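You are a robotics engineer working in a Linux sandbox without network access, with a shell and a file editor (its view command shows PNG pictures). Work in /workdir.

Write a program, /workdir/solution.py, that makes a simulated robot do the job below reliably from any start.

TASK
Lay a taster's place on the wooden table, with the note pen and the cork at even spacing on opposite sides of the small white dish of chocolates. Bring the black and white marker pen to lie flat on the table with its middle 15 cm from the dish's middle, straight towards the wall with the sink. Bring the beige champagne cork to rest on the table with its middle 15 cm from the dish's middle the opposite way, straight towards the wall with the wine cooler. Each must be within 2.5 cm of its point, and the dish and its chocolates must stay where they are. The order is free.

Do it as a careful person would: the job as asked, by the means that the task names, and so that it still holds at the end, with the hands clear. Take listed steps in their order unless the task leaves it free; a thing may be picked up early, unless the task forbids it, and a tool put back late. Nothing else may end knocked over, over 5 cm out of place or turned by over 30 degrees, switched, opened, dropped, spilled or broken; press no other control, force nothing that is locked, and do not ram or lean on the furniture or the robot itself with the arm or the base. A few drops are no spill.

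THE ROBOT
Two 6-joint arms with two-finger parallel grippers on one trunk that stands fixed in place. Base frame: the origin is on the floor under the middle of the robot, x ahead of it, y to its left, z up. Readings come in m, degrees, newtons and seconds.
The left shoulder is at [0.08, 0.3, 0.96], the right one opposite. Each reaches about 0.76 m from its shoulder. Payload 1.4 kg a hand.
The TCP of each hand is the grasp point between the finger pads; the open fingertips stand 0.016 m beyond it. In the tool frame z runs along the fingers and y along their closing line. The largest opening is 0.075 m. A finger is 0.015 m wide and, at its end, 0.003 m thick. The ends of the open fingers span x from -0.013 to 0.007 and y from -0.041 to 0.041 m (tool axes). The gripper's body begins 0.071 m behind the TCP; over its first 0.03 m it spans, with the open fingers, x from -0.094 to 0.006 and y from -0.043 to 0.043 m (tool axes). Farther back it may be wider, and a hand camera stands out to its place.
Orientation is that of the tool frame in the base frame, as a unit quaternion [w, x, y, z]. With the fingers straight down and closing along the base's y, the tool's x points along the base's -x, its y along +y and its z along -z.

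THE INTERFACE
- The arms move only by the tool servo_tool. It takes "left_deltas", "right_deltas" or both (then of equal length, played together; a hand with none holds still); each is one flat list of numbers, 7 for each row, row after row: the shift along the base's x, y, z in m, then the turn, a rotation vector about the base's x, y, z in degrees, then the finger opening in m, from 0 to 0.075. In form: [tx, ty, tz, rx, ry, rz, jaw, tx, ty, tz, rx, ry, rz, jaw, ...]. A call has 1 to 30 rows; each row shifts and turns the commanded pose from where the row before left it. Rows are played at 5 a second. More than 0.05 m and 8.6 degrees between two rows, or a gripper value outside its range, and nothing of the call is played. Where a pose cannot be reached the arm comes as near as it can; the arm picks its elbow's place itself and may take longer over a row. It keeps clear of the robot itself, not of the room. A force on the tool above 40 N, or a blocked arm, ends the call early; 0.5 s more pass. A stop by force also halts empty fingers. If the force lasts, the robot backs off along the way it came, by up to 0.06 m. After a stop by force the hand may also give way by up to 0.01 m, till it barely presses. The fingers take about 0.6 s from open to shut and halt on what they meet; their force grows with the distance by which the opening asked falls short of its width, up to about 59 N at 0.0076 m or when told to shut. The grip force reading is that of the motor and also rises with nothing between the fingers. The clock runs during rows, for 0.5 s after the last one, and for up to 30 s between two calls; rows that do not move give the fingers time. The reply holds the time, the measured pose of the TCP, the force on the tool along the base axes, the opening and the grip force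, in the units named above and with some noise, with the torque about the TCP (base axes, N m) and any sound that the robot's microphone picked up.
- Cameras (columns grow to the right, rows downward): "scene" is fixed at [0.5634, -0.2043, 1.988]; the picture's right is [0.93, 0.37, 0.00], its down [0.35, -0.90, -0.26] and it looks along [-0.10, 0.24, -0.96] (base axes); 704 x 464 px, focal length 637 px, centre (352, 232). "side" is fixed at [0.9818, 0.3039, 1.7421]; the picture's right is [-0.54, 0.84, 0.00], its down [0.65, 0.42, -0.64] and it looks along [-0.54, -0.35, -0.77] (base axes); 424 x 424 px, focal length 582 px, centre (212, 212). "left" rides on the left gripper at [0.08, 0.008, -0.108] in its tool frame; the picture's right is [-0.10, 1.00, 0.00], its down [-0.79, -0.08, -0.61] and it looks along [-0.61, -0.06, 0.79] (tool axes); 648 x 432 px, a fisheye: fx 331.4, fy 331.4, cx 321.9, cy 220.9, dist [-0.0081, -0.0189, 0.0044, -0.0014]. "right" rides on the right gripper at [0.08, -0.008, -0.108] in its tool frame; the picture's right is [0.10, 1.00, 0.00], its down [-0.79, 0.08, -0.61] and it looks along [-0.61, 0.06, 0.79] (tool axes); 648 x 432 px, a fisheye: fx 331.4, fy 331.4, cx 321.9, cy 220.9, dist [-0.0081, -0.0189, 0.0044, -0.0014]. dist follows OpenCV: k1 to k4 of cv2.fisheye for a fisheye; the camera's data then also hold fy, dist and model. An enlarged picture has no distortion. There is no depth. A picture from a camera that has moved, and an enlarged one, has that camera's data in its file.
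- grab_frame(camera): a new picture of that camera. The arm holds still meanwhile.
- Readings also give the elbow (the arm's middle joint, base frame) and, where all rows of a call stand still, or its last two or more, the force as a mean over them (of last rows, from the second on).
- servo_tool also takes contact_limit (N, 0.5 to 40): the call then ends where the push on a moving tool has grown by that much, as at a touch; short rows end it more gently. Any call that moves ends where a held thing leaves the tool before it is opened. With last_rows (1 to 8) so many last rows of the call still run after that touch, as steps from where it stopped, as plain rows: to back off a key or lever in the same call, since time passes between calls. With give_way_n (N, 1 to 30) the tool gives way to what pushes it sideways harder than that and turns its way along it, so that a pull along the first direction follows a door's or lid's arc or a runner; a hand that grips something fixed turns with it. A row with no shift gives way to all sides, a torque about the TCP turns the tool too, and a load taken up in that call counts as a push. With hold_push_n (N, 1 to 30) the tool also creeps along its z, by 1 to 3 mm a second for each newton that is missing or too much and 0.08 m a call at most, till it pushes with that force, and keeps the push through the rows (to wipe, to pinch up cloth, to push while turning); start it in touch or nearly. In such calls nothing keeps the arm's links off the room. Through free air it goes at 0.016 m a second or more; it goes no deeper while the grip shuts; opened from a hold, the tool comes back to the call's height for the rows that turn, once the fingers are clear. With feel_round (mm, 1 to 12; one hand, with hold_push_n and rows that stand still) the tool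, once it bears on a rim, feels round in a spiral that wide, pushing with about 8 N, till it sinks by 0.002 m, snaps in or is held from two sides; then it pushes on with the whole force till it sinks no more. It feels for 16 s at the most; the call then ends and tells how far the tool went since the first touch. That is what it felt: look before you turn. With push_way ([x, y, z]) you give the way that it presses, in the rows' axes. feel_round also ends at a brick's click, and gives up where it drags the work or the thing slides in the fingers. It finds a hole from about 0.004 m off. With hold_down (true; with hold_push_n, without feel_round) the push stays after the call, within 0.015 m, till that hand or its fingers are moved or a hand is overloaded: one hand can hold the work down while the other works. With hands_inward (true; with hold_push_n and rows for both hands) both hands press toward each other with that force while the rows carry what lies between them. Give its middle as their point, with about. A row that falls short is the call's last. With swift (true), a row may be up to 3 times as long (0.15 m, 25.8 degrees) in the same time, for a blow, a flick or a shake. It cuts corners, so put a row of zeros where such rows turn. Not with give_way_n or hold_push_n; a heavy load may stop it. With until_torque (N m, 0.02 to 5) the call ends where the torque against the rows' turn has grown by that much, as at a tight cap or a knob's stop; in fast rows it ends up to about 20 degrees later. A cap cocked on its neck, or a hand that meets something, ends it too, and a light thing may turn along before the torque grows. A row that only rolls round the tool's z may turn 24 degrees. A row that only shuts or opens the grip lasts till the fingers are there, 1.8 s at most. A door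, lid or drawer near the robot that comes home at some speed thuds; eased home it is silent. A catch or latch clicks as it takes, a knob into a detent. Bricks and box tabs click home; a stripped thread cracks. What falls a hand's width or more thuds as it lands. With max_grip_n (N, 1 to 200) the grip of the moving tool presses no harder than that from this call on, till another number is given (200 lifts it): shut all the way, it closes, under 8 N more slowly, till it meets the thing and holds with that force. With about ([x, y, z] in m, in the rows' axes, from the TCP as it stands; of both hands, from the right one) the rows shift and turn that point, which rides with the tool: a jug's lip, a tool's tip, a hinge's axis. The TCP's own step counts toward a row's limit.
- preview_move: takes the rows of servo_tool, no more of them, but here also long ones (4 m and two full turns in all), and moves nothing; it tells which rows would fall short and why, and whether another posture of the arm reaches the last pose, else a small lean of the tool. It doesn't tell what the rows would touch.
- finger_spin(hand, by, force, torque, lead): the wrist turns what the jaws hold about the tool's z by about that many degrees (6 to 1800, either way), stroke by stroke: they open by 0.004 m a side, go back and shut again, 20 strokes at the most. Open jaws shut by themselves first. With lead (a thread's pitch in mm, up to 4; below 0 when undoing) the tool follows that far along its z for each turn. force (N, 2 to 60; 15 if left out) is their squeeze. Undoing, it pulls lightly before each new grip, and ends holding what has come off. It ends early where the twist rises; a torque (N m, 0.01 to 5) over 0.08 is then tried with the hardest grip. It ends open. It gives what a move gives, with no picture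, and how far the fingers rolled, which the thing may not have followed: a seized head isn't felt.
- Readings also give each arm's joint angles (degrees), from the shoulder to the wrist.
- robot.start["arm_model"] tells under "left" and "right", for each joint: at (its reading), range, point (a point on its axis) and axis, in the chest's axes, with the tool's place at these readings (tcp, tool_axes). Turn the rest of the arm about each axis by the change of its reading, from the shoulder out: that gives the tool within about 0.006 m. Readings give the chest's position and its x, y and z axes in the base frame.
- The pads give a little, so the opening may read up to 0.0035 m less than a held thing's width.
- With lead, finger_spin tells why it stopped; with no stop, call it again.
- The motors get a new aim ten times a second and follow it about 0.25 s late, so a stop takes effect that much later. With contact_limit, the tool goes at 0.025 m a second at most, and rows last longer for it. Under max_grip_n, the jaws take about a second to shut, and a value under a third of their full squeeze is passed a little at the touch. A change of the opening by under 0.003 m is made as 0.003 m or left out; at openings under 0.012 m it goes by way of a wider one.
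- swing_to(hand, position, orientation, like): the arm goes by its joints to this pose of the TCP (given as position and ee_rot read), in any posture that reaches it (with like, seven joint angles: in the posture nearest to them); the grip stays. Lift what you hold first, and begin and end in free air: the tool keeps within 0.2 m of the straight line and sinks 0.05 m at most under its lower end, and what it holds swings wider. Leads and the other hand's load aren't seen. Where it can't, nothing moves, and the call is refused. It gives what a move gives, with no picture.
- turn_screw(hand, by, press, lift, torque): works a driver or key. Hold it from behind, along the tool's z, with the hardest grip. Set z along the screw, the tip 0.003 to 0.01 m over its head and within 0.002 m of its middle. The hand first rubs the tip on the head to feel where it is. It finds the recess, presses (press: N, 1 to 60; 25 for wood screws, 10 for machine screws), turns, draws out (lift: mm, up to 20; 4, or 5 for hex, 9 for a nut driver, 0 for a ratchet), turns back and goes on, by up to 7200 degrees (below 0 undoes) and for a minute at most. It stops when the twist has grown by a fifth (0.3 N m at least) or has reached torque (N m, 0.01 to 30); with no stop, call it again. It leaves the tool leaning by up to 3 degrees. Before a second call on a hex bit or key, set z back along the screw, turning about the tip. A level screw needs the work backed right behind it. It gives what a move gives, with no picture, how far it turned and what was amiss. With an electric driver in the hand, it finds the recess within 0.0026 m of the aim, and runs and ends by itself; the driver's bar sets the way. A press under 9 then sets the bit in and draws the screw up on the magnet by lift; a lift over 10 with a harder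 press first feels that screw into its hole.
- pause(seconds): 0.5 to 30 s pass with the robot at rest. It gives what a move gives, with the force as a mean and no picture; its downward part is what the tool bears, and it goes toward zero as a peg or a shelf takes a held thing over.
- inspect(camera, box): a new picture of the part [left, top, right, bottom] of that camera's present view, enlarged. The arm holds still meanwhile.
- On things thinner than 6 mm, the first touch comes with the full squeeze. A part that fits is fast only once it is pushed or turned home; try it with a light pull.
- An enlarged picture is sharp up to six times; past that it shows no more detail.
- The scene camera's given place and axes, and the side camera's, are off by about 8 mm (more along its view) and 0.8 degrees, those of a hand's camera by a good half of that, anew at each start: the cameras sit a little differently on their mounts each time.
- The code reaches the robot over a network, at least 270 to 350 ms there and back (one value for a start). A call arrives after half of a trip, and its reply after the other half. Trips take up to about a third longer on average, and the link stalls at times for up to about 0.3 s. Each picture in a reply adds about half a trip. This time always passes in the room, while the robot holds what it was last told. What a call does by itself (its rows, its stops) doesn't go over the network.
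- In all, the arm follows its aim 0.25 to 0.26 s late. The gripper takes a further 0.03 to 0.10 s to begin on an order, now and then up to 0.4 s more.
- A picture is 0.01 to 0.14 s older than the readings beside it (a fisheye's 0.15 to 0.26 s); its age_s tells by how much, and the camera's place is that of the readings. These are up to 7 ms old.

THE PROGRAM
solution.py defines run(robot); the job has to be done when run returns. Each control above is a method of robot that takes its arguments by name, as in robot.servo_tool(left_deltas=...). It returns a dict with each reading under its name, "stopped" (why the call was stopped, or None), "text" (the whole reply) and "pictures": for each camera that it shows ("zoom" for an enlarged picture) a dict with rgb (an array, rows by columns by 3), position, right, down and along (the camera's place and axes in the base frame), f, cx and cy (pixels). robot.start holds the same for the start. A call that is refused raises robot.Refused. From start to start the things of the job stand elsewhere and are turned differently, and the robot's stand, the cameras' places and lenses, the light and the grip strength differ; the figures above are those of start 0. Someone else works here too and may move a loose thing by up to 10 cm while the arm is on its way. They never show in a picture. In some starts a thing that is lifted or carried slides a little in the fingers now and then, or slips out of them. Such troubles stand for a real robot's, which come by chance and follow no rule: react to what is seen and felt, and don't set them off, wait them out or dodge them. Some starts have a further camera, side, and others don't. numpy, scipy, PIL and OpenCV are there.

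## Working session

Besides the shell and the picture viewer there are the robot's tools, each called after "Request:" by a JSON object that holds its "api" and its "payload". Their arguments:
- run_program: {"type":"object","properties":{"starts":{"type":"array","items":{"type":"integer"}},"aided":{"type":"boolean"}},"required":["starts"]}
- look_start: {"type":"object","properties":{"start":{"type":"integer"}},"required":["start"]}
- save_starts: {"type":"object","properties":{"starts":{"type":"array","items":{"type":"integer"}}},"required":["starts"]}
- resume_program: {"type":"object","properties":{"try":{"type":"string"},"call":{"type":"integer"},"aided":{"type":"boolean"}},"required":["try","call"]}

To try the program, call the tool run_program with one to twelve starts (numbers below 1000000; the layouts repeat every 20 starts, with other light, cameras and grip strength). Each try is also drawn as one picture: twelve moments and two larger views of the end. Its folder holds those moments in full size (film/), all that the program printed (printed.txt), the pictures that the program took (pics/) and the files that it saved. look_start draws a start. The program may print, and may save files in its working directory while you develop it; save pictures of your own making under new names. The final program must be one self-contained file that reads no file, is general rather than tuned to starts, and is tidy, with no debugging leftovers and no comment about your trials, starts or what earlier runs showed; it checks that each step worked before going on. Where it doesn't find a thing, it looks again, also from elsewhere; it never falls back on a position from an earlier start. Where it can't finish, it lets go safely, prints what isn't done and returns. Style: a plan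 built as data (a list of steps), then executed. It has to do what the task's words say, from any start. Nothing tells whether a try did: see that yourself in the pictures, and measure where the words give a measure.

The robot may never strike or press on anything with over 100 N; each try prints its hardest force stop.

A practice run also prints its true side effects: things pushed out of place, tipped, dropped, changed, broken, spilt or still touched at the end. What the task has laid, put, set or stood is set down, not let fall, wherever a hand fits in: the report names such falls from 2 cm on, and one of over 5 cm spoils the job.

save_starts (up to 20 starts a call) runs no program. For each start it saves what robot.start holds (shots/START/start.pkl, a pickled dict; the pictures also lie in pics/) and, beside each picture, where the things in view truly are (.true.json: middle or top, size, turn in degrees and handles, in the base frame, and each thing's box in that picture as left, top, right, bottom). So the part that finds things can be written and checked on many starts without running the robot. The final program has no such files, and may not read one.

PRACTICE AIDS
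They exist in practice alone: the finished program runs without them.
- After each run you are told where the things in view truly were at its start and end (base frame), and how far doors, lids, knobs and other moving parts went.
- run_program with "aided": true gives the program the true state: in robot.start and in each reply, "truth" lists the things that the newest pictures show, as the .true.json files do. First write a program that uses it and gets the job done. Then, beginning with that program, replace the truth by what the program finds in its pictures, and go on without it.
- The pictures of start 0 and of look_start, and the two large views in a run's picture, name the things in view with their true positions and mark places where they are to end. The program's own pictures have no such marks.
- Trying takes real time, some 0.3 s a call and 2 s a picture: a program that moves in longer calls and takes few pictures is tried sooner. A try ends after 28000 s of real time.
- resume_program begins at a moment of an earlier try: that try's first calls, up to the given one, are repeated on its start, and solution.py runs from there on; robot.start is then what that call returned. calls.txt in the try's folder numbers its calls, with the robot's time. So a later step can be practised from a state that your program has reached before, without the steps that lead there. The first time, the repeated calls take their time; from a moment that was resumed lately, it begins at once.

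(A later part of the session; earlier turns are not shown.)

```bash
cd /workdir; ls dev; wc -l dev/p*.py; cat dev/build.sh; cat dev/p0_head.py dev/p1_see.py
```

```text
build.sh
crops.py
handpics.sh
mont.py
p0_head.py
p1_see.py
p2_plan.py
p3_move.py
p4_job.py
p8_blind.py
p8_topple.py
p9_debug.py
tall.py
tcap.py
tcruise.py
thand.py
tmc.py
tover.py
tpen.py
tpens.py
tplan.py
tsee.py
tzoom.py
   43 dev/p0_head.py
  299 dev/p1_see.py
  247 dev/p2_plan.py
  110 dev/p3_move.py
  274 dev/p4_job.py
   14 dev/p8_blind.py
   15 dev/p8_topple.py
   36 dev/p9_debug.py
 1038 total
#!/bin/bash
cd /workdir/dev; cat p0_head.py p1_see.py p2_plan.py p3_move.py p4_job.py $@ > ../solution.py; python3 -c "import ast;ast.parse(open('/workdir/solution.py').read())"; wc -l ../solution.py
"""Lay a taster's place: the marker pen and the cork on opposite sides of the dish of chocolates.

The fixed cameras find the three things and judge the result. A hand's own camera guides the last
centimetres of each grasp. The table is found by touch, both to pick up and to set down.
Lengths are in metres and angles in degrees, all in the base frame.
"""
import re
from dataclasses import dataclass, replace
from itertools import product

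import cv2
import numpy as np
from scipy.ndimage import median_filter
from scipy.spatial import cKDTree
from scipy.spatial.transform import Rotation

# The job. The robot faces the table's long side, the sink on its right, the wine cooler on its left.
TABLE_Z = 0.92
GOAL_FROM_DISH = {"cork": np.array([0.0, 0.15]), "pen": np.array([0.0, -0.15])}
TOLERANCE = 0.025
GOOD_ENOUGH, JUST_ENOUGH = 0.016, 0.02
WORK_AREA = np.array([[0.25, -0.80], [0.90, 0.70]])
UP = np.array([0.0, 0.0, 1.0])


def heading(angle):
    """The level unit vector(s) at this angle from the base's x."""
    angle = np.radians(angle)
    return np.stack([np.cos(angle), np.sin(angle)], axis=-1)


def bearing(vector):
    return np.degrees(np.arctan2(vector[..., 1], vector[..., 0]))


def wrap(angle):
    return (angle + 180.0) % 360.0 - 180.0


def unit(vector):
    return vector / np.linalg.norm(vector, axis=-1, keepdims=True)


# ---------------------------------------------------------------------------------------- seeing

class View:
    """A picture with its camera. `pivot` is the TCP if the camera rides on a hand."""

    def __init__(self, picture, pivot=None):
        self.rgb = np.asarray(picture["rgb"], np.float32)
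        self.position = np.asarray(picture["position"], float)
        self.axes = np.array([picture["right"], picture["down"], picture["along"]], float)
        self.focal = float(picture["f"])
        self.centre = np.array([picture["cx"], picture["cy"]], float) - 0.5
        self.size = np.array(self.rgb.shape[1::-1])
        self.dist = picture["dist"] if picture.get("model") == "fisheye" else None
        self.pivot = pivot

    def _bent(self, angle):
        return angle * (1 + sum(k * angle ** (2 * i + 2) for i, k in enumerate(self.dist)))

    def pixels(self, points):
        local = (np.asarray(points) - self.position) @ self.axes.T
        if self.dist is None:
            return self.centre + self.focal * local[..., :2] / np.maximum(local[..., 2:], 1e-6)
        across = np.linalg.norm(local[..., :2], axis=-1, keepdims=True) + 1e-12
        angle = np.minimum(np.arctan2(across, local[..., 2:]), 1.5)
        return self.centre + self.focal * self._bent(angle) * local[..., :2] / across

    def rays(self, pixels):
        flat = (np.asarray(pixels, float) - self.centre) / self.focal
        across = np.linalg.norm(flat, axis=-1, keepdims=True) + 1e-12
        angles = np.linspace(0, 1.5, 300)
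        angle = np.arctan(across) if self.dist is None else np.interp(across, self._bent(angles), angles)
        return np.concatenate([np.sin(angle) * flat / across, np.cos(angle)], axis=-1) @ self.axes

    def on_level(self, rays, height):
        """Where these rays come down to this height over the table."""
        return self.position + rays * (self.position[2] - TABLE_Z - height) / np.maximum(-rays[..., 2:], 1e-3)

    def shows(self, points):
        pixels = self.pixels(points)
        return np.all((pixels >= 0) & (pixels <= self.size - 1), axis=-1)

    def colours(self, points):
        pixels = np.clip(np.rint(self.pixels(points)), 0, self.size - 1).astype(int)
        return self.rgb[pixels[..., 1], pixels[..., 0]]


@dataclass
class Shape:
    """The bright part of a thing as surface points, about the spot on the table under its middle.

    With `normals`, only the points that face the camera show. `doubt` is added to the misfit.
    """
    points: np.ndarray
    height: float
    lying: bool = False
    doubt: float = 0.0
    normals: np.ndarray = None


def revolved(profile):
    """Points of a body of revolution about z, from (z, radius) pairs."""
    ring = heading(np.arange(0, 360, 10))
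    return np.concatenate([np.column_stack([radius * ring, np.full(len(ring), z)]) for z, radius in profile])


def laid(points, pitch=0.0):
    """The same points with their axis along x, raised by `pitch`."""
    return Rotation.from_euler("y", 90 - pitch, degrees=True).apply(points)


CORK_PROFILE = [(-0.024, 0.012), (-0.022, 0.0133), (0.006, 0.0158), (0.017, 0.0158), (0.024, 0.0095)]
BARREL_ENDS = (-0.0597, 0.017)
BARREL = revolved([(along, 0.0083) for along in np.linspace(*BARREL_ENDS, 11)])
SHAPES = {
    "dish": [Shape(revolved([(0.0, 0.04), (0.019, 0.0705)]), 0.019)],
    "cork": [Shape(revolved(CORK_PROFILE) + 0.024 * UP, 0.026),
             Shape(revolved(CORK_PROFILE[2:]) + 0.024 * UP, 0.038, doubt=3.0),
             Shape(laid(revolved(CORK_PROFILE), 5.0) + 0.0152 * UP, 0.015, lying=True, doubt=3.0)],
    "pen": [Shape(laid(BARREL) + 0.009 * UP, 0.009, lying=True, normals=laid(unit(BARREL * [1, 1, 0])))],
}
FINGER_EDGE = np.array([(-0.030, -0.0007, -0.025), (-0.0045, -0.0007, 0.013), (0.007, -0.0007, 0.015),
                        (0.0065, 0.002, 0.0155), (0.0065, 0.0069, -0.0115), (0.0065, 0.0219, -0.048)])
OUTLINE_WAYS = heading(np.arange(0, 360, 11.25))
BRUSH = np.ones((3, 3), np.uint8)
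FIT_NUDGES = np.array([0.0003, 0.0003, 0.01, 0.1, 0.05, 0.05, 0.05])    # x, y, yaw, blur, rise, two slopes


@dataclass
class Sight:
    """A thing as seen: its middle, the way its cap or head points if it lies, and how well it fits.

    `rise` is how much higher the table seems to a hand's camera than the arm's readings have it.
    """
    xy: np.ndarray
    yaw: float
    lying: bool
    rise: float
    misfit: float

    def local(self, along, across, height):
        """Base-frame points from offsets along and across the thing and over the table."""
        along, across = np.broadcast_arrays(along, across)
        xy = self.xy + along[..., None] * heading(self.yaw) + across[..., None] * heading(self.yaw + 90)
        return np.concatenate([xy, np.full(along.shape + (1,), TABLE_Z + self.rise + height)], axis=-1)


def whiteness(rgb):
    return rgb.min(axis=-1)


def orangeness(rgb):
    red, green, blue = np.moveaxis(rgb, -1, 0)
    return np.where(green > 0.45 * red, red - blue, 0)


def girth(pixels):
    return np.ptp(pixels @ OUTLINE_WAYS.T, axis=0).mean()


def masks(score, levels):
    """The score cut at each level: as it is, and with ever wider bridges between patches removed."""
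    for level, bridge in product(levels, (1, 5, 15)):
        mask = cv2.morphologyEx((score > level).astype(np.uint8), cv2.MORPH_CLOSE, BRUSH)
        core = cv2.morphologyEx(mask, cv2.MORPH_OPEN, cv2.getStructuringElement(cv2.MORPH_ELLIPSE, (bridge, bridge)))
        yield level, mask & cv2.dilate(core, BRUSH, iterations=1 + bridge // 10)


def blobs(view, name):
    """Outlines (pixels) and colours of patches of the thing's colour that stand out all round."""
    score = cv2.GaussianBlur((orangeness if name == "cork" else whiteness)(view.rgb), (0, 0), 0.7)
    seen = set()
    for level, mask in masks(score, range(45, 136, 10) if name == "cork" else range(75, 226, 25)):
        for outline in cv2.findContours(mask, cv2.RETR_EXTERNAL, cv2.CHAIN_APPROX_NONE)[0]:
            left, top, width, height = box = cv2.boundingRect(outline)
            area = cv2.contourArea(outline)
            cut_off = min(left, top) < 1 or np.any(np.array([left + width, top + height]) >= view.size)
            if area < 30 or cut_off or area < 0.7 * cv2.contourArea(cv2.convexHull(outline)) or (level, box) in seen:
                continue
            seen.add((level, box))
            gap = 2 + int(0.04 * np.sqrt(area))
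            left, top = max(left - 4 * gap, 0), max(top - 4 * gap, 0)
            window = np.s_[top:top + height + 8 * gap, left:left + width + 8 * gap]
            inside = cv2.drawContours(np.zeros_like(mask[window]), [outline], -1, 1, -1, offset=(-left, -top))
            lit = (inside > 0) & (mask[window] > 0)
            if name == "pen":
                inside = grown(score[window], inside, 3 * gap)
                outline = max(cv2.findContours(inside, cv2.RETR_EXTERNAL, cv2.CHAIN_APPROX_NONE, offset=(left, top))[0], key=len)
            ring = cv2.dilate(inside, BRUSH, iterations=2 * gap) > cv2.dilate(inside, BRUSH, iterations=gap)
            if np.percentile(score[window][ring], 65) < 0.62 * np.median(score[window][lit]):
                yield outline[:, 0], np.median(view.rgb[window][lit], axis=0)


def grown(score, patch, band):
    """The patch grown to the sharpest step round it, so that its shaded sides count too."""
    seeds = patch + 2 * (cv2.dilate(patch, BRUSH, iterations=band) == 0)
    grey = np.clip(16 * np.sqrt(score), 0, 255).astype(np.uint8)
    return patch | (cv2.watershed(np.dstack([grey] * 3), seeds.astype(np.int32)) == 1)


def fit_shape(view, outline, shape):
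    """Move the shape over the table till its edge lies on this outline, glints that stick out aside.

    A hand is not quite turned as it is read, so for its camera the table may also rise and slope a
    little about the TCP. Returns None if the outline is of another size altogether.
    """
    rays = view.rays(outline)
    spot = view.on_level(unit(rays.mean(axis=0)), shape.height)
    noise = np.hypot(0.0005 * view.focal / np.linalg.norm(spot - view.position), 0.3)
    on_hand = view.pivot is not None
    pivot = view.pivot if on_hand else spot
    slack = np.array([0.006, 0.06, 0.06]) * (1.0 if on_hand else 0.01)

    def placed(state, points):
        rise, *slope = state[4:] * slack
        points = Rotation.from_rotvec(state[2] * UP).apply(points) + [state[0], state[1], TABLE_Z + rise]
        return Rotation.from_rotvec([*slope, 0]).apply(points - pivot) + pivot

    def edge(state):
        points = placed(state, shape.points)
        if shape.normals is None:
            return shape.points[np.argmax(view.pixels(points) @ OUTLINE_WAYS.T, axis=0)]
        facing = np.sum(Rotation.from_rotvec(state[2] * UP).apply(shape.normals) * unit(view.position - points), axis=1)
        at_end = np.isin(shape.points[:, 0].round(4), np.round(BARREL_ENDS, 4))
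        return shape.points[np.where(at_end, facing > 0.4 * facing.max(), np.abs(facing) < 0.09 * facing.max())]

    def residuals(state, points):
        inside = [cv2.pointPolygonTest(outline, tuple(pixel), True) for pixel in view.pixels(placed(state, points))]
        return np.concatenate([(np.array(inside) - state[3] + 0.5) / noise * np.sqrt(8 / len(points)), state[3:]])

    long_way = np.linalg.eigh(np.cov(view.on_level(rays, shape.height)[:, :2].T))[1][:, 1]
    fits = []
    for yaw in bearing(long_way) + np.array([0, 180] if shape.lying and shape.normals is None else [0]):
        state = np.array([*(spot[:2] - shape.points[:, 0].mean() * heading(yaw)), np.radians(yaw), 0, 0, 0, 0])
        if 0.7 < girth(outline) / girth(view.pixels(placed(state, shape.points))) < 1.5:
            for _ in range(12):
                points = edge(state)
                errors = residuals(state, points)
                slopes = np.array([residuals(state + nudge, points) - errors for nudge in np.diag(FIT_NUDGES)])
                trusted = slopes / np.sqrt(1 + errors ** 2)
                change = np.linalg.solve(trusted @ slopes.T + 1e-4 * np.eye(len(state)), -trusted @ errors)
                state = state + FIT_NUDGES * change / max(1, np.abs(change).max() / 25)
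            misfit = np.sum(np.sqrt(1 + residuals(state, edge(state)) ** 2) - 1) + shape.doubt
            fits.append(Sight(state[:2], wrap(np.degrees(state[2])), shape.lying, state[4] * slack[0], misfit))
    return min(fits, key=lambda fit: fit.misfit, default=None)


def capped(view, barrel, known_yaw):
    """The pen whose white barrel this is, turned so that its yaw points to the black cap, or None."""
    def cap_contrast(pen):
        along = np.linspace(0.030, 0.062, 12)[:, None]
        strips = [np.median(view.colours(pen.local(along, np.array(across), 0.012)).reshape(-1, 3), axis=0) + 8
                  for across in ([-0.005, -0.002, 0.002, 0.005], [0.018, 0.022], [-0.018, -0.022])]
        greyness = [np.log(colour[2] / colour[0]) for colour in strips]
        return greyness[0] - np.mean(greyness[1:])

    turned = replace(barrel, xy=barrel.xy - 0.0427 * heading(barrel.yaw), yaw=wrap(barrel.yaw + 180))
    if known_yaw is not None:
        return barrel if abs(wrap(barrel.yaw - known_yaw)) < 90 else turned
    other, pen = sorted([barrel, turned], key=cap_contrast)
    return pen if cap_contrast(pen) > max(0.06, cap_contrast(other) + 0.04) else None


def holds_chocolates(view, dish):
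    along, across = np.meshgrid(*[np.linspace(-0.035, 0.035, 15)] * 2)
    rim = 0.058 * heading(np.arange(0, 360, 15))
    china = np.median(whiteness(view.colours(dish.local(rim[:, 0], rim[:, 1], 0.016))))
    return 0.12 < np.mean(whiteness(view.colours(dish.local(along, across, 0.015))) < 0.6 * china) < 0.7


def find(view, name, near=None, within=0.05, worst=12.0, known_yaw=None):
    """The places in this picture that look like the named thing, the best first."""
    found = []
    for outline, (red, green, blue) in blobs(view, name):
        spot = view.on_level(unit(view.rays(outline).mean(axis=0)), SHAPES[name][0].height)[:2]
        in_colour = 0.55 * red < green < 1.03 * red if name == "cork" else blue > 0.65 * red
        in_place = np.all((spot > WORK_AREA[0]) & (spot < WORK_AREA[1]))
        if not (in_colour and in_place) or near is not None and np.linalg.norm(spot - near) > within + 0.03:
            continue
        for shape in SHAPES[name]:
            sight = fit_shape(view, outline, shape)
            if sight and sight.misfit < worst and name == "pen":
                sight = capped(view, sight, known_yaw)
            if sight and sight.misfit < worst and (name != "dish" or holds_chocolates(view, sight)):
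                found.append(sight)
    places = []
    for sight in sorted(found, key=lambda sight: sight.misfit):
        if all(np.linalg.norm(sight.xy - other.xy) > 0.03 for other in places):
            places.append(sight)
    return [sight for sight in places if near is None or np.linalg.norm(sight.xy - near) < within]


def mount_error(view, tool_axes, opening):
    """How far a hand's camera sits from its given place, in its own axes: told by the fingers' edges."""
    edge = FINGER_EDGE + [0, opening / 2, 0]
    corners = view.pivot + np.array([edge, edge * [1, -1, 1]]) @ tool_axes.T
    points, normals = [], []
    for a, b in zip(corners[:, :-1].reshape(-1, 3), corners[:, 1:].reshape(-1, 3)):
        right, down = unit(view.pixels(b) - view.pixels(a))
        count = 2 + int(np.linalg.norm(b - a) / 0.005)
        points += list(np.linspace(a, b, count + 2)[1:-1])
        normals += [(down, -right)] * count
    best = np.zeros(3)
    for blur, step, span in ((1.6, 0.0008, 13), (0.9, 0.00025, 5)):
        slopes = np.stack(np.gradient(cv2.GaussianBlur(np.log(view.rgb + 10), (0, 0), blur), axis=(1, 0)), axis=-1)
        errors = best + np.array(list(product(range(-span, span + 1), repeat=3))) * [step, step, 1.7 * step]
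        pixels = np.rint(view.pixels(np.array(points) - (errors @ view.axes)[:, None])).astype(int)
        contrast = np.linalg.norm(np.einsum("snck,nk->snc", slopes[pixels[..., 1], pixels[..., 0]], normals), axis=-1)
        best = errors[np.argmax(np.tanh(contrast * blur / 0.08).mean(axis=1))]
    return best


def clutter_in(view, things):
    """Spots on the table, other than these things, that don't look like bare wood."""
    xs, ys = (np.arange(low, high, 0.008) for low, high in WORK_AREA.T)
    grid = np.stack([*np.meshgrid(xs, ys, indexing="ij"), np.full((len(xs), len(ys)), TABLE_Z + 0.02)], axis=-1)
    colours = np.log(cv2.GaussianBlur(view.colours(grid), (0, 0), 0.7) + 8)
    tone = np.stack([colours.mean(axis=-1), colours[..., 0] - colours[..., 2]], axis=-1)
    from_dish = np.linalg.norm(grid[..., :2] - things["dish"].xy, axis=-1)
    wood = np.median(tone[(from_dish > 0.09) & (from_dish < 0.18) & view.shows(grid)], axis=0)
    wood = median_filter(np.clip(tone, wood - [0.3, 0.12], wood + [0.3, 0.12]), size=(21, 21, 1))
    bare = np.all(np.abs(tone - wood) < [0.45, 0.28], axis=-1) & view.shows(grid)
    on_table = np.cumsum(cv2.erode(bare.astype(np.uint8), np.ones((7, 3))), axis=0) > 0
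    other = cv2.morphologyEx((on_table & ~bare & view.shows(grid)).astype(np.uint8), cv2.MORPH_OPEN, np.ones((2, 2)))
    spots = grid[other > 0][:, :2]
    for name, thing in things.items():
        for x, y, radius, _ in footprint(name, thing):
            spots = spots[np.linalg.norm(spots - [x, y], axis=1) > radius + 0.025]
    return spots


def footprint(name, thing):
    """Upright cylinders (x, y, radius, height) that cover the thing."""
    if name == "pen":
        return [(*(thing.xy + along * heading(thing.yaw)), 0.013, 0.02) for along in np.linspace(-0.056, 0.056, 7)]
    if name == "cork":
        return [(*thing.xy, 0.026, 0.032) if thing.lying else (*thing.xy, 0.016, 0.048)]
    return [(*thing.xy, 0.072, 0.024)]
```

```bash
cd /workdir; cat dev/p2_plan.py dev/p3_move.py
```

```text
# -------------------------------------------------------------------------------------- planning
# A pose is [x, y, z, facing, tilt, lean]. From straight down, the fingers tilt towards `facing`,
# with the hand's camera underneath and behind them, and lean to the left of it.

SHOULDER_AXIS = {"left": np.array([0.06, 0.3]), "right": np.array([0.06, -0.3])}
SHOULDER_OUT, SHOULDER_Z = 0.02, 0.96
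UPPER_ARM, FOREARM, WRIST_LINK, ELBOW_OFFSET = 0.264, 0.2522, 0.0737, 13.74
WRIST_IN_TOOL = np.array([-0.0437, 0.0, -0.1663])
LONGEST_STRETCH = 0.513
FINGERS_DOWN = Rotation.from_matrix(np.diag([-1.0, 1.0, -1.0]))
WIDEST = 0.075
CARRY_LIFT = 0.03
FEEL_FROM = 0.02
CRUISE_Z = 1.04

# Balls (x, y, z, radius) in the tool frame that cover the shut hand; the last is its camera.
FINGER_BALLS = np.array([(0.0, 0.002, 0.008, 0.008), (-0.005, 0.008, -0.02, 0.014), (-0.012, 0.016, -0.055, 0.02),
                         (-0.045, 0.016, -0.065, 0.02)])
HAND_BALLS = np.array([*FINGER_BALLS, *FINGER_BALLS * [1, -1, 1, 1], (-0.044, 0, -0.095, 0.05), (-0.06, 0, -0.17, 0.06),
                       (0.04, 0, -0.115, 0.012), (0.08, 0, -0.108, 0.02)])


def attitude(poses):
    return Rotation.from_euler("ZXY", poses[..., [3, 5, 4]] * [1, 1, -1], degrees=True) * FINGERS_DOWN


def shifted(poses, up=0.0, back=0.0):
    poses = np.array(poses, float)
    poses[..., :2] -= back * heading(poses[..., 3])
    poses[..., 2] += up
    return poses


def between(start, end, stride=0.02, turn=5.0):
    """Evenly spaced poses after `start`, up to `end`."""
    change = end - start
    change[3] = wrap(change[3])
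    count = int(np.ceil(max(np.linalg.norm(change[:3]) / stride, np.linalg.norm(change[3:]) / turn, 1)))
    return start + np.linspace(0, 1, count + 1)[1:, None] * change


def aloft(side, swing, out=0.27, z=CRUISE_Z):
    """A pose well over the small things and easy for the wrist. `swing` counts away from the other arm."""
    facing = swing if side == "left" else -swing
    return np.array([*(SHOULDER_AXIS[side] + out * heading(facing)), z, facing, 28.0, 0.0])


def cruise_route(side, start, end):
    """Up from `start`, round the shoulder, and down to `end`."""
    ends = np.array([start[:2], end[:2]]) - SHOULDER_AXIS[side]
    swings = bearing(ends) * (1 if side == "left" else -1)
    outs = np.clip(np.linalg.norm(ends, axis=1) - 0.03, 0.27, 0.45)
    count = 2 + int(abs(swings[1] - swings[0]) // 30)
    return [aloft(side, *spot) for spot in zip(np.linspace(*swings, count), np.linspace(*outs, count))] + [end]


def reach(side, poses):
    """For each pose, the distance from shoulder to wrist, and whether the joints allow it."""
    axes = attitude(poses).as_matrix()
    wrist = poses[:, :3] + axes @ WRIST_IN_TOOL
    outward = unit(wrist[:, :2] - SHOULDER_AXIS[side])
    pitch = np.arctan2(np.sum(axes[:, :2, 2] * outward, axis=1), axes[:, 2, 2]) % (2 * np.pi)
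    out = np.linalg.norm(wrist[:, :2] - SHOULDER_AXIS[side], axis=1) - SHOULDER_OUT - WRIST_LINK * np.sin(pitch)
    up = wrist[:, 2] - SHOULDER_Z - WRIST_LINK * np.cos(pitch)
    stretch = np.hypot(out, up)
    bend = np.arccos(np.clip((stretch ** 2 - UPPER_ARM ** 2 - FOREARM ** 2) / (2 * UPPER_ARM * FOREARM), -1, 1))
    shoulder = np.arctan2(out, up) - np.arctan2(FOREARM * np.sin(bend), UPPER_ARM + FOREARM * np.cos(bend))
    wrist_bend = np.degrees(pitch - shoulder - bend) - ELBOW_OFFSET
    yaw_axis = np.column_stack([-np.cos(pitch)[:, None] * outward, np.sin(pitch)])
    roll = np.degrees(np.arccos(np.clip(-np.sum(axes[:, :, 0] * yaw_axis, axis=1), -1, 1)))
    return stretch, (stretch < LONGEST_STRETCH) & (np.degrees(bend) < 150) & (np.abs(wrist_bend) < 84) & (roll < 112)


def excess(amount, scale):
    return (np.maximum(amount, 0) / scale) ** 2


class Room:
    """What a hand has to keep clear of while it moves the named thing."""

    def __init__(self, name, things, clutter):
        self.rise = things[name].rise
        self.posts = np.array([post for other, thing in things.items() if other != name
                               for post in footprint(other, thing)]
                              + [(*axis, 0.06, 0.15) for axis in SHOULDER_AXIS.values()])
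        self.clutter = cKDTree(np.concatenate([clutter, [[9.0, 9.0]]]))

    def _aside(self, xy):
        return np.linalg.norm(xy[..., None, :] - self.posts[:, :2], axis=-1) - self.posts[:, 2]

    def hand_cost(self, side, poses, opening):
        """Small for an easy pose; grows near the limits of reach and clearance; infinite beyond them."""
        centres, radii = HAND_BALLS[:, :3], HAND_BALLS[:, 3]
        centres = centres + np.sign(centres) * [0, 0.5, 0] * np.reshape(opening, (-1, 1, 1))
        points = poses[:, None, :3] + centres @ attitude(poses).inv().as_matrix()
        heights = points[..., 2] - TABLE_Z - self.rise
        gaps = np.hypot(np.maximum(self._aside(points[..., :2]), 0),
                        np.maximum(heights[..., None] - self.posts[:, 3], 0))
        gap = (gaps.min(axis=2) - radii).min(axis=1)
        to_clutter = np.hypot(self.clutter.query(points[..., :2])[0], np.maximum(heights - 0.1, 0)) - radii
        stretch, possible = reach(side, poses)
        cost = (excess(stretch - 0.495, 0.012) + excess(0.04 - heights[:, -1], 0.008) + excess(0.035 - gap, 0.015)
                + excess(0.03 - to_clutter.min(axis=1), 0.025))
        return np.where(possible & (gap > 0.004) & (heights[:, -1] > 0.021), cost, np.inf)

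    def load_cost(self, name, poses, offset):
        """The same for the carried thing, which is kept from passing over anything."""
        along, radius = (np.linspace(-0.058, 0.058, 5), 0.01) if name == "pen" else (np.zeros(1), 0.02)
        points = poses[:, None, :2] + (offset + along)[:, None] * heading(poses[:, None, 3])
        gap = self._aside(points).min(axis=(1, 2)) - radius
        to_clutter = self.clutter.query(points)[0].min(axis=1) - radius
        return np.where(gap > 0.004, excess(0.04 - gap, 0.02) + excess(0.02 - to_clutter, 0.025), np.inf)


@dataclass
class Grip:
    """How a thing is taken. It ends up in the fingers as if they faced `way` from its yaw, with its
    middle `offset` ahead of the TCP; they may come down `twist` off that and turn it as they shut."""
    way: float
    tilt: float
    opening: float
    cost: float
    twist: float = 0.0
    lean: float = 0.0
    offset: float = 0.0

    def height(self, thing, lean=0.0):
        """The TCP's height: level with a standing cork's head, else with the fingertips on the table."""
        tilt, lean = np.radians([self.tilt, lean])
        tips = (0.016 * np.cos(tilt) + 0.007 * np.sin(tilt)) * np.cos(lean) + (self.opening / 2) * abs(np.sin(lean))
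        return TABLE_Z + thing.rise + (tips if thing.lying else 0.037)

    def pose(self, thing):
        facing = thing.yaw + self.way + self.twist
        held = thing.xy - self.offset * heading(thing.yaw + self.way)
        z = self.height(thing, self.lean)
        aside = (z - TABLE_Z - thing.rise - 0.009) * np.tan(np.radians(self.lean))
        return np.array([*(held - aside * heading(facing + 90)), z, wrap(facing), self.tilt, self.lean])


def grips_for(name, thing):
    if not thing.lying:
        return [Grip(way, tilt, WIDEST, ((tilt - 40) / 20) ** 2)
                for way, tilt in product(range(-180, 180, 10), (30, 35, 40, 45, 50, 53, 56, 58, 60))]
    if name == "cork":
        holds = [(way, 0.056, way / 180 + 200 * offset, offset) for way in (0, 180) for offset in (0, 0.008, 0.016)]
        holds += [(way, 0.072, 2.0 + 200 * offset, offset) for way in (90, 270) for offset in (0, 0.008)]
        leans = (0,)
    else:
        holds = [(way, 0.048, way / 90, offset) for way in (0, 180) for offset in (0, 0.015, 0.03, 0.04)]
        leans = range(-21, 22, 7)
    return [Grip(way, tilt, min(opening + abs(twist) / 1500, WIDEST),
                 cost + ((tilt - 30) / 20) ** 2 + (twist / 12) ** 2 + (lean / 9) ** 2 + (offset / 0.025) ** 2,
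                 twist, lean, offset)
            for (way, opening, cost, offset), tilt, twist, lean
            in product(holds, (20, 30, 35, 40, 45, 50), range(-45, 46, 15), leans)]


def hovers(thing, poses):
    """The far and the near pose from which the hand's camera aims this grasp.

    The more the hand tilts, the lower its camera hangs; it has to see the thing against the table.
    """
    if thing.lying:
        return shifted(poses, 0.06, 0.05), shifted(poses, 0.025)
    higher = 0.0016 * np.maximum(poses[..., 4] - 45, 0)
    return shifted(poses, 0.06 + 0.5 * higher, 0.07), shifted(poses, 0.032 + higher, 0.032)


@dataclass
class Transfer:
    """One pick and place: the arm, its grip, the poses to carry through, and the pose to set down at."""
    side: str
    grip: Grip
    route: list
    place: np.ndarray
    shortfall: float
    cost: float


def place_options(name, side, thing, grip, goal, room):
    """Poses and costs for setting the thing down: at the goal, a little short of it, or part of the way."""
    outward = unit(goal - SHOULDER_AXIS[side])
    spots = [(goal - short * outward, (short / 0.005) ** 2) for short in np.arange(0, 0.021, 0.004)]
    if np.linalg.norm(goal - thing.xy) > 0.06:
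        spots += [(thing.xy + part * (goal - thing.xy), 40 - 10 * part) for part in (0.25, 0.5, 0.75)]
    poses, costs = [], []
    for (spot, cost), swerve in product(spots, range(-60, 61, 10)):
        facing = bearing(spot - SHOULDER_AXIS[side]) + swerve
        poses.append([*(spot - grip.offset * heading(facing)), grip.height(thing), facing, grip.tilt, 0])
        costs.append(cost + (swerve / 40) ** 2)
    poses = np.array(poses)
    strain = np.maximum(*(room.hand_cost(side, shifted(poses, up), 0.055) for up in (0, FEEL_FROM)))
    return poses, costs + strain + room.load_cost(name, poses, grip.offset)


def route_to(name, side, grip, start, place, room):
    """The cheapest way to carry the thing from `start` to just over `place`, and its cost."""
    last = [shifted(place, CARRY_LIFT, 0.02), shifted(place, FEEL_FROM)]
    turned = np.concatenate([start[:3], place[3:]])
    detours = [[], [turned]] + [[shifted(place, CARRY_LIFT, back)] for back in (0.08, 0.14, 0.2)]
    detours += [[shifted(turned, 0, back), shifted(place, CARRY_LIFT, 0.2)] for back in (0, 0.06)]

    def cost(route):
        poses = np.concatenate([between(a, b) for a, b in zip([start] + route, route[:-1])])
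        strain = room.hand_cost(side, poses, 0.03) + room.load_cost(name, poses, grip.offset)
        return 0.5 * strain.max() + 0.03 * len(poses)

    return min(((detour + last, cost(detour + last)) for detour in detours), key=lambda option: option[1])


def plan_transfer(name, things, clutter, sides, failed, held_by=None):
    """The easiest transfer of the named thing to its goal, or None.

    Grips like those of the `failed` transfers cost more. `held_by` is a grip already taken.
    """
    thing, goal = things[name], things["dish"].xy + GOAL_FROM_DISH[name]
    room = Room(name, things, clutter)
    grips = [held_by] if held_by else grips_for(name, thing)
    picks = np.array([grip.pose(thing) for grip in grips])
    openings = [grip.opening for grip in grips]
    options = []
    for side in sides:
        stages = [picks, shifted(picks, CARRY_LIFT), *hovers(thing, picks)]
        swerve = wrap(picks[:, 3] - bearing(thing.xy - SHOULDER_AXIS[side]))
        costs = np.max([room.hand_cost(side, poses, openings) for poses in stages], axis=0) + (swerve / 70) ** 2
        costs += sum(4.0 * (abs(picks[:, 4] - other.grip.tilt) < 8) for other in failed if other.side == side)
        places = {}
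        for grip, pick, cost in zip(grips, picks, [0.0] if held_by else costs):
            if np.isfinite(cost):
                hold = grip.tilt, grip.offset
                if hold not in places:
                    places[hold] = place_options(name, side, thing, grip, goal, room)
                poses, place_costs = places[hold]
                options += [(grip.cost + cost + place_costs[i], side, grip, pick, poses[i])
                            for i in np.argsort(place_costs)[:2] if np.isfinite(place_costs[i])]
    best = None
    for rank, (cost, side, grip, pick, place) in enumerate(sorted(options, key=lambda option: option[0])[:150]):
        if best and (rank > 20 or cost > best.cost):
            break
        route, route_cost = route_to(name, side, grip, shifted(pick, CARRY_LIFT), place, room)
        if cost + route_cost < (best.cost if best else np.inf):
            shortfall = np.linalg.norm(place[:2] + grip.offset * heading(place[3]) - goal)
            best = Transfer(side, grip, route, place, shortfall, cost + route_cost)
    return best


# ---------------------------------------------------------------------------------------- moving

class Trouble(Exception):
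    """A step did not work; the message says what was seen or felt."""


class Arm:
    """One arm. It keeps the commanded pose (`aim`), which the soft joints trail by up to a centimetre."""

    def __init__(self, robot, side):
        self.robot, self.side = robot, side
        self.reading = robot.start
        self.aim = self.pose
        self.jaw = WIDEST

    def read(self, name):
        return self.reading[f"{self.side}_{name}"]

    @property
    def pose(self):
        turn = Rotation.from_quat(np.roll(self.read("ee_rot"), -1)) * FINGERS_DOWN.inv()
        facing, lean, tilt = turn.as_euler("ZXY", degrees=True)
        return np.array([*self.read("position"), facing, -tilt, lean])

    @property
    def push(self):
        """The upward force on the hand, friction included."""
        return self.reading.get(f"{self.side}_mean force", self.read("wrist_force"))[2]

    @property
    def lag(self):
        return self.pose[:3] - self.aim[:3]

    def play(self, poses, **options):
        """Command these poses, one a row. A row that falls only a little short is passed over."""
        while len(poses):
            batch = np.vstack([self.aim, *poses[:30]])
            turns = (attitude(batch[1:]) * attitude(batch[:-1]).inv()).as_rotvec(degrees=True)
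            rows = np.column_stack([np.diff(batch[:, :3], axis=0), turns, np.full(len(turns), self.jaw)])
            self.reading = self.robot.servo_tool(**{f"{self.side}_deltas": rows.round(6).ravel().tolist()}, **options)
            short = re.search(r"out of reach.*?row (\d+)", self.reading["text"])
            played = int(short[1]) if short else len(rows)
            self.aim, poses = batch[played], poses[played:]
            if self.reading["stopped"] or short and np.linalg.norm(self.lag) > 0.025:
                self.aim = self.pose
                raise Trouble(self.reading["stopped"] or f"the {self.side} hand can't reach its aim")

    def travel(self, *route, stride=0.025):
        self.play(np.concatenate([between(a, b, stride) for a, b in zip([self.aim, *route], route)]))

    def cruise(self, end):
        if np.linalg.norm(end[:3] - self.aim[:3]) < 0.05 and abs(wrap(end[3] - self.aim[3])) < 25:
            self.travel(end)
        else:
            self.travel(*cruise_route(self.side, self.aim, end), stride=0.035)
        if np.linalg.norm(self.lag) > 0.014:
            self.aim = self.pose
            self.travel(end)

    def settle(self, target, tolerance=0.003):
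        """Make up for what the arm trails, as far as its reach allows."""
        for _ in range(3):
            error = target - self.pose
            error[3] = wrap(error[3])
            if np.linalg.norm(error[:3]) < tolerance:
                return
            if np.linalg.norm(error[:3]) > 0.03:
                raise Trouble(f"the {self.side} hand stopped {np.linalg.norm(error[:3]):.3f} m from its aim")
            aim = self.aim + 0.85 * error
            while reach(self.side, aim[None])[0][0] > LONGEST_STRETCH + 0.001:
                aim = shifted(aim, back=0.001)
            self.play([aim])

    def go(self, *route, stride=0.025):
        self.travel(*route, stride=stride)
        self.settle(route[-1])

    def withdraw(self):
        """Draw the fingers up and back from the table, without turning them."""
        rise = TABLE_Z + 0.088 - self.pose[2]
        if rise > 0.01:
            self.travel(shifted(self.pose, rise, 0.7 * rise), stride=0.012)

    def set_jaw(self, opening, sink=0.0, **options):
        """Work the fingers, meanwhile sinking by `sink`."""
        self.jaw = opening
        self.play([shifted(self.aim, -sink * min(row / 4, 1)) for row in range(1, 8)], **options)

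    def feel_down(self, expected):
        """Sink in small steps till the hand stands on something near the expected height, then ease off.

        Joint friction also holds the hand and raises the force, above all just after a change of
        direction. So a touch is judged against the lag and the force of the last freely sinking step.
        """
        top = self.pose[2]
        free_lag, free_push = self.lag[2] + 0.015, self.push + 5.0
        while self.pose[2] > expected - 0.02:
            before = self.pose[2]
            step = 0.006 if before > expected + 0.014 else 0.003
            self.play([shifted(self.aim, -step)] * 3)
            if before - self.pose[2] > 0.5 * step and top - self.pose[2] > 0.004:
                free_lag, free_push = self.lag[2], self.push
            pressed = self.lag[2] - free_lag
            needed = 0.0045 if self.pose[2] < expected + 0.01 else 0.012
            if pressed > needed + (0 if self.push > free_push + 1.2 else 0.005):
                self.play([shifted(self.aim, pressed)])
                return
        raise Trouble("no table was felt where it should be")
```

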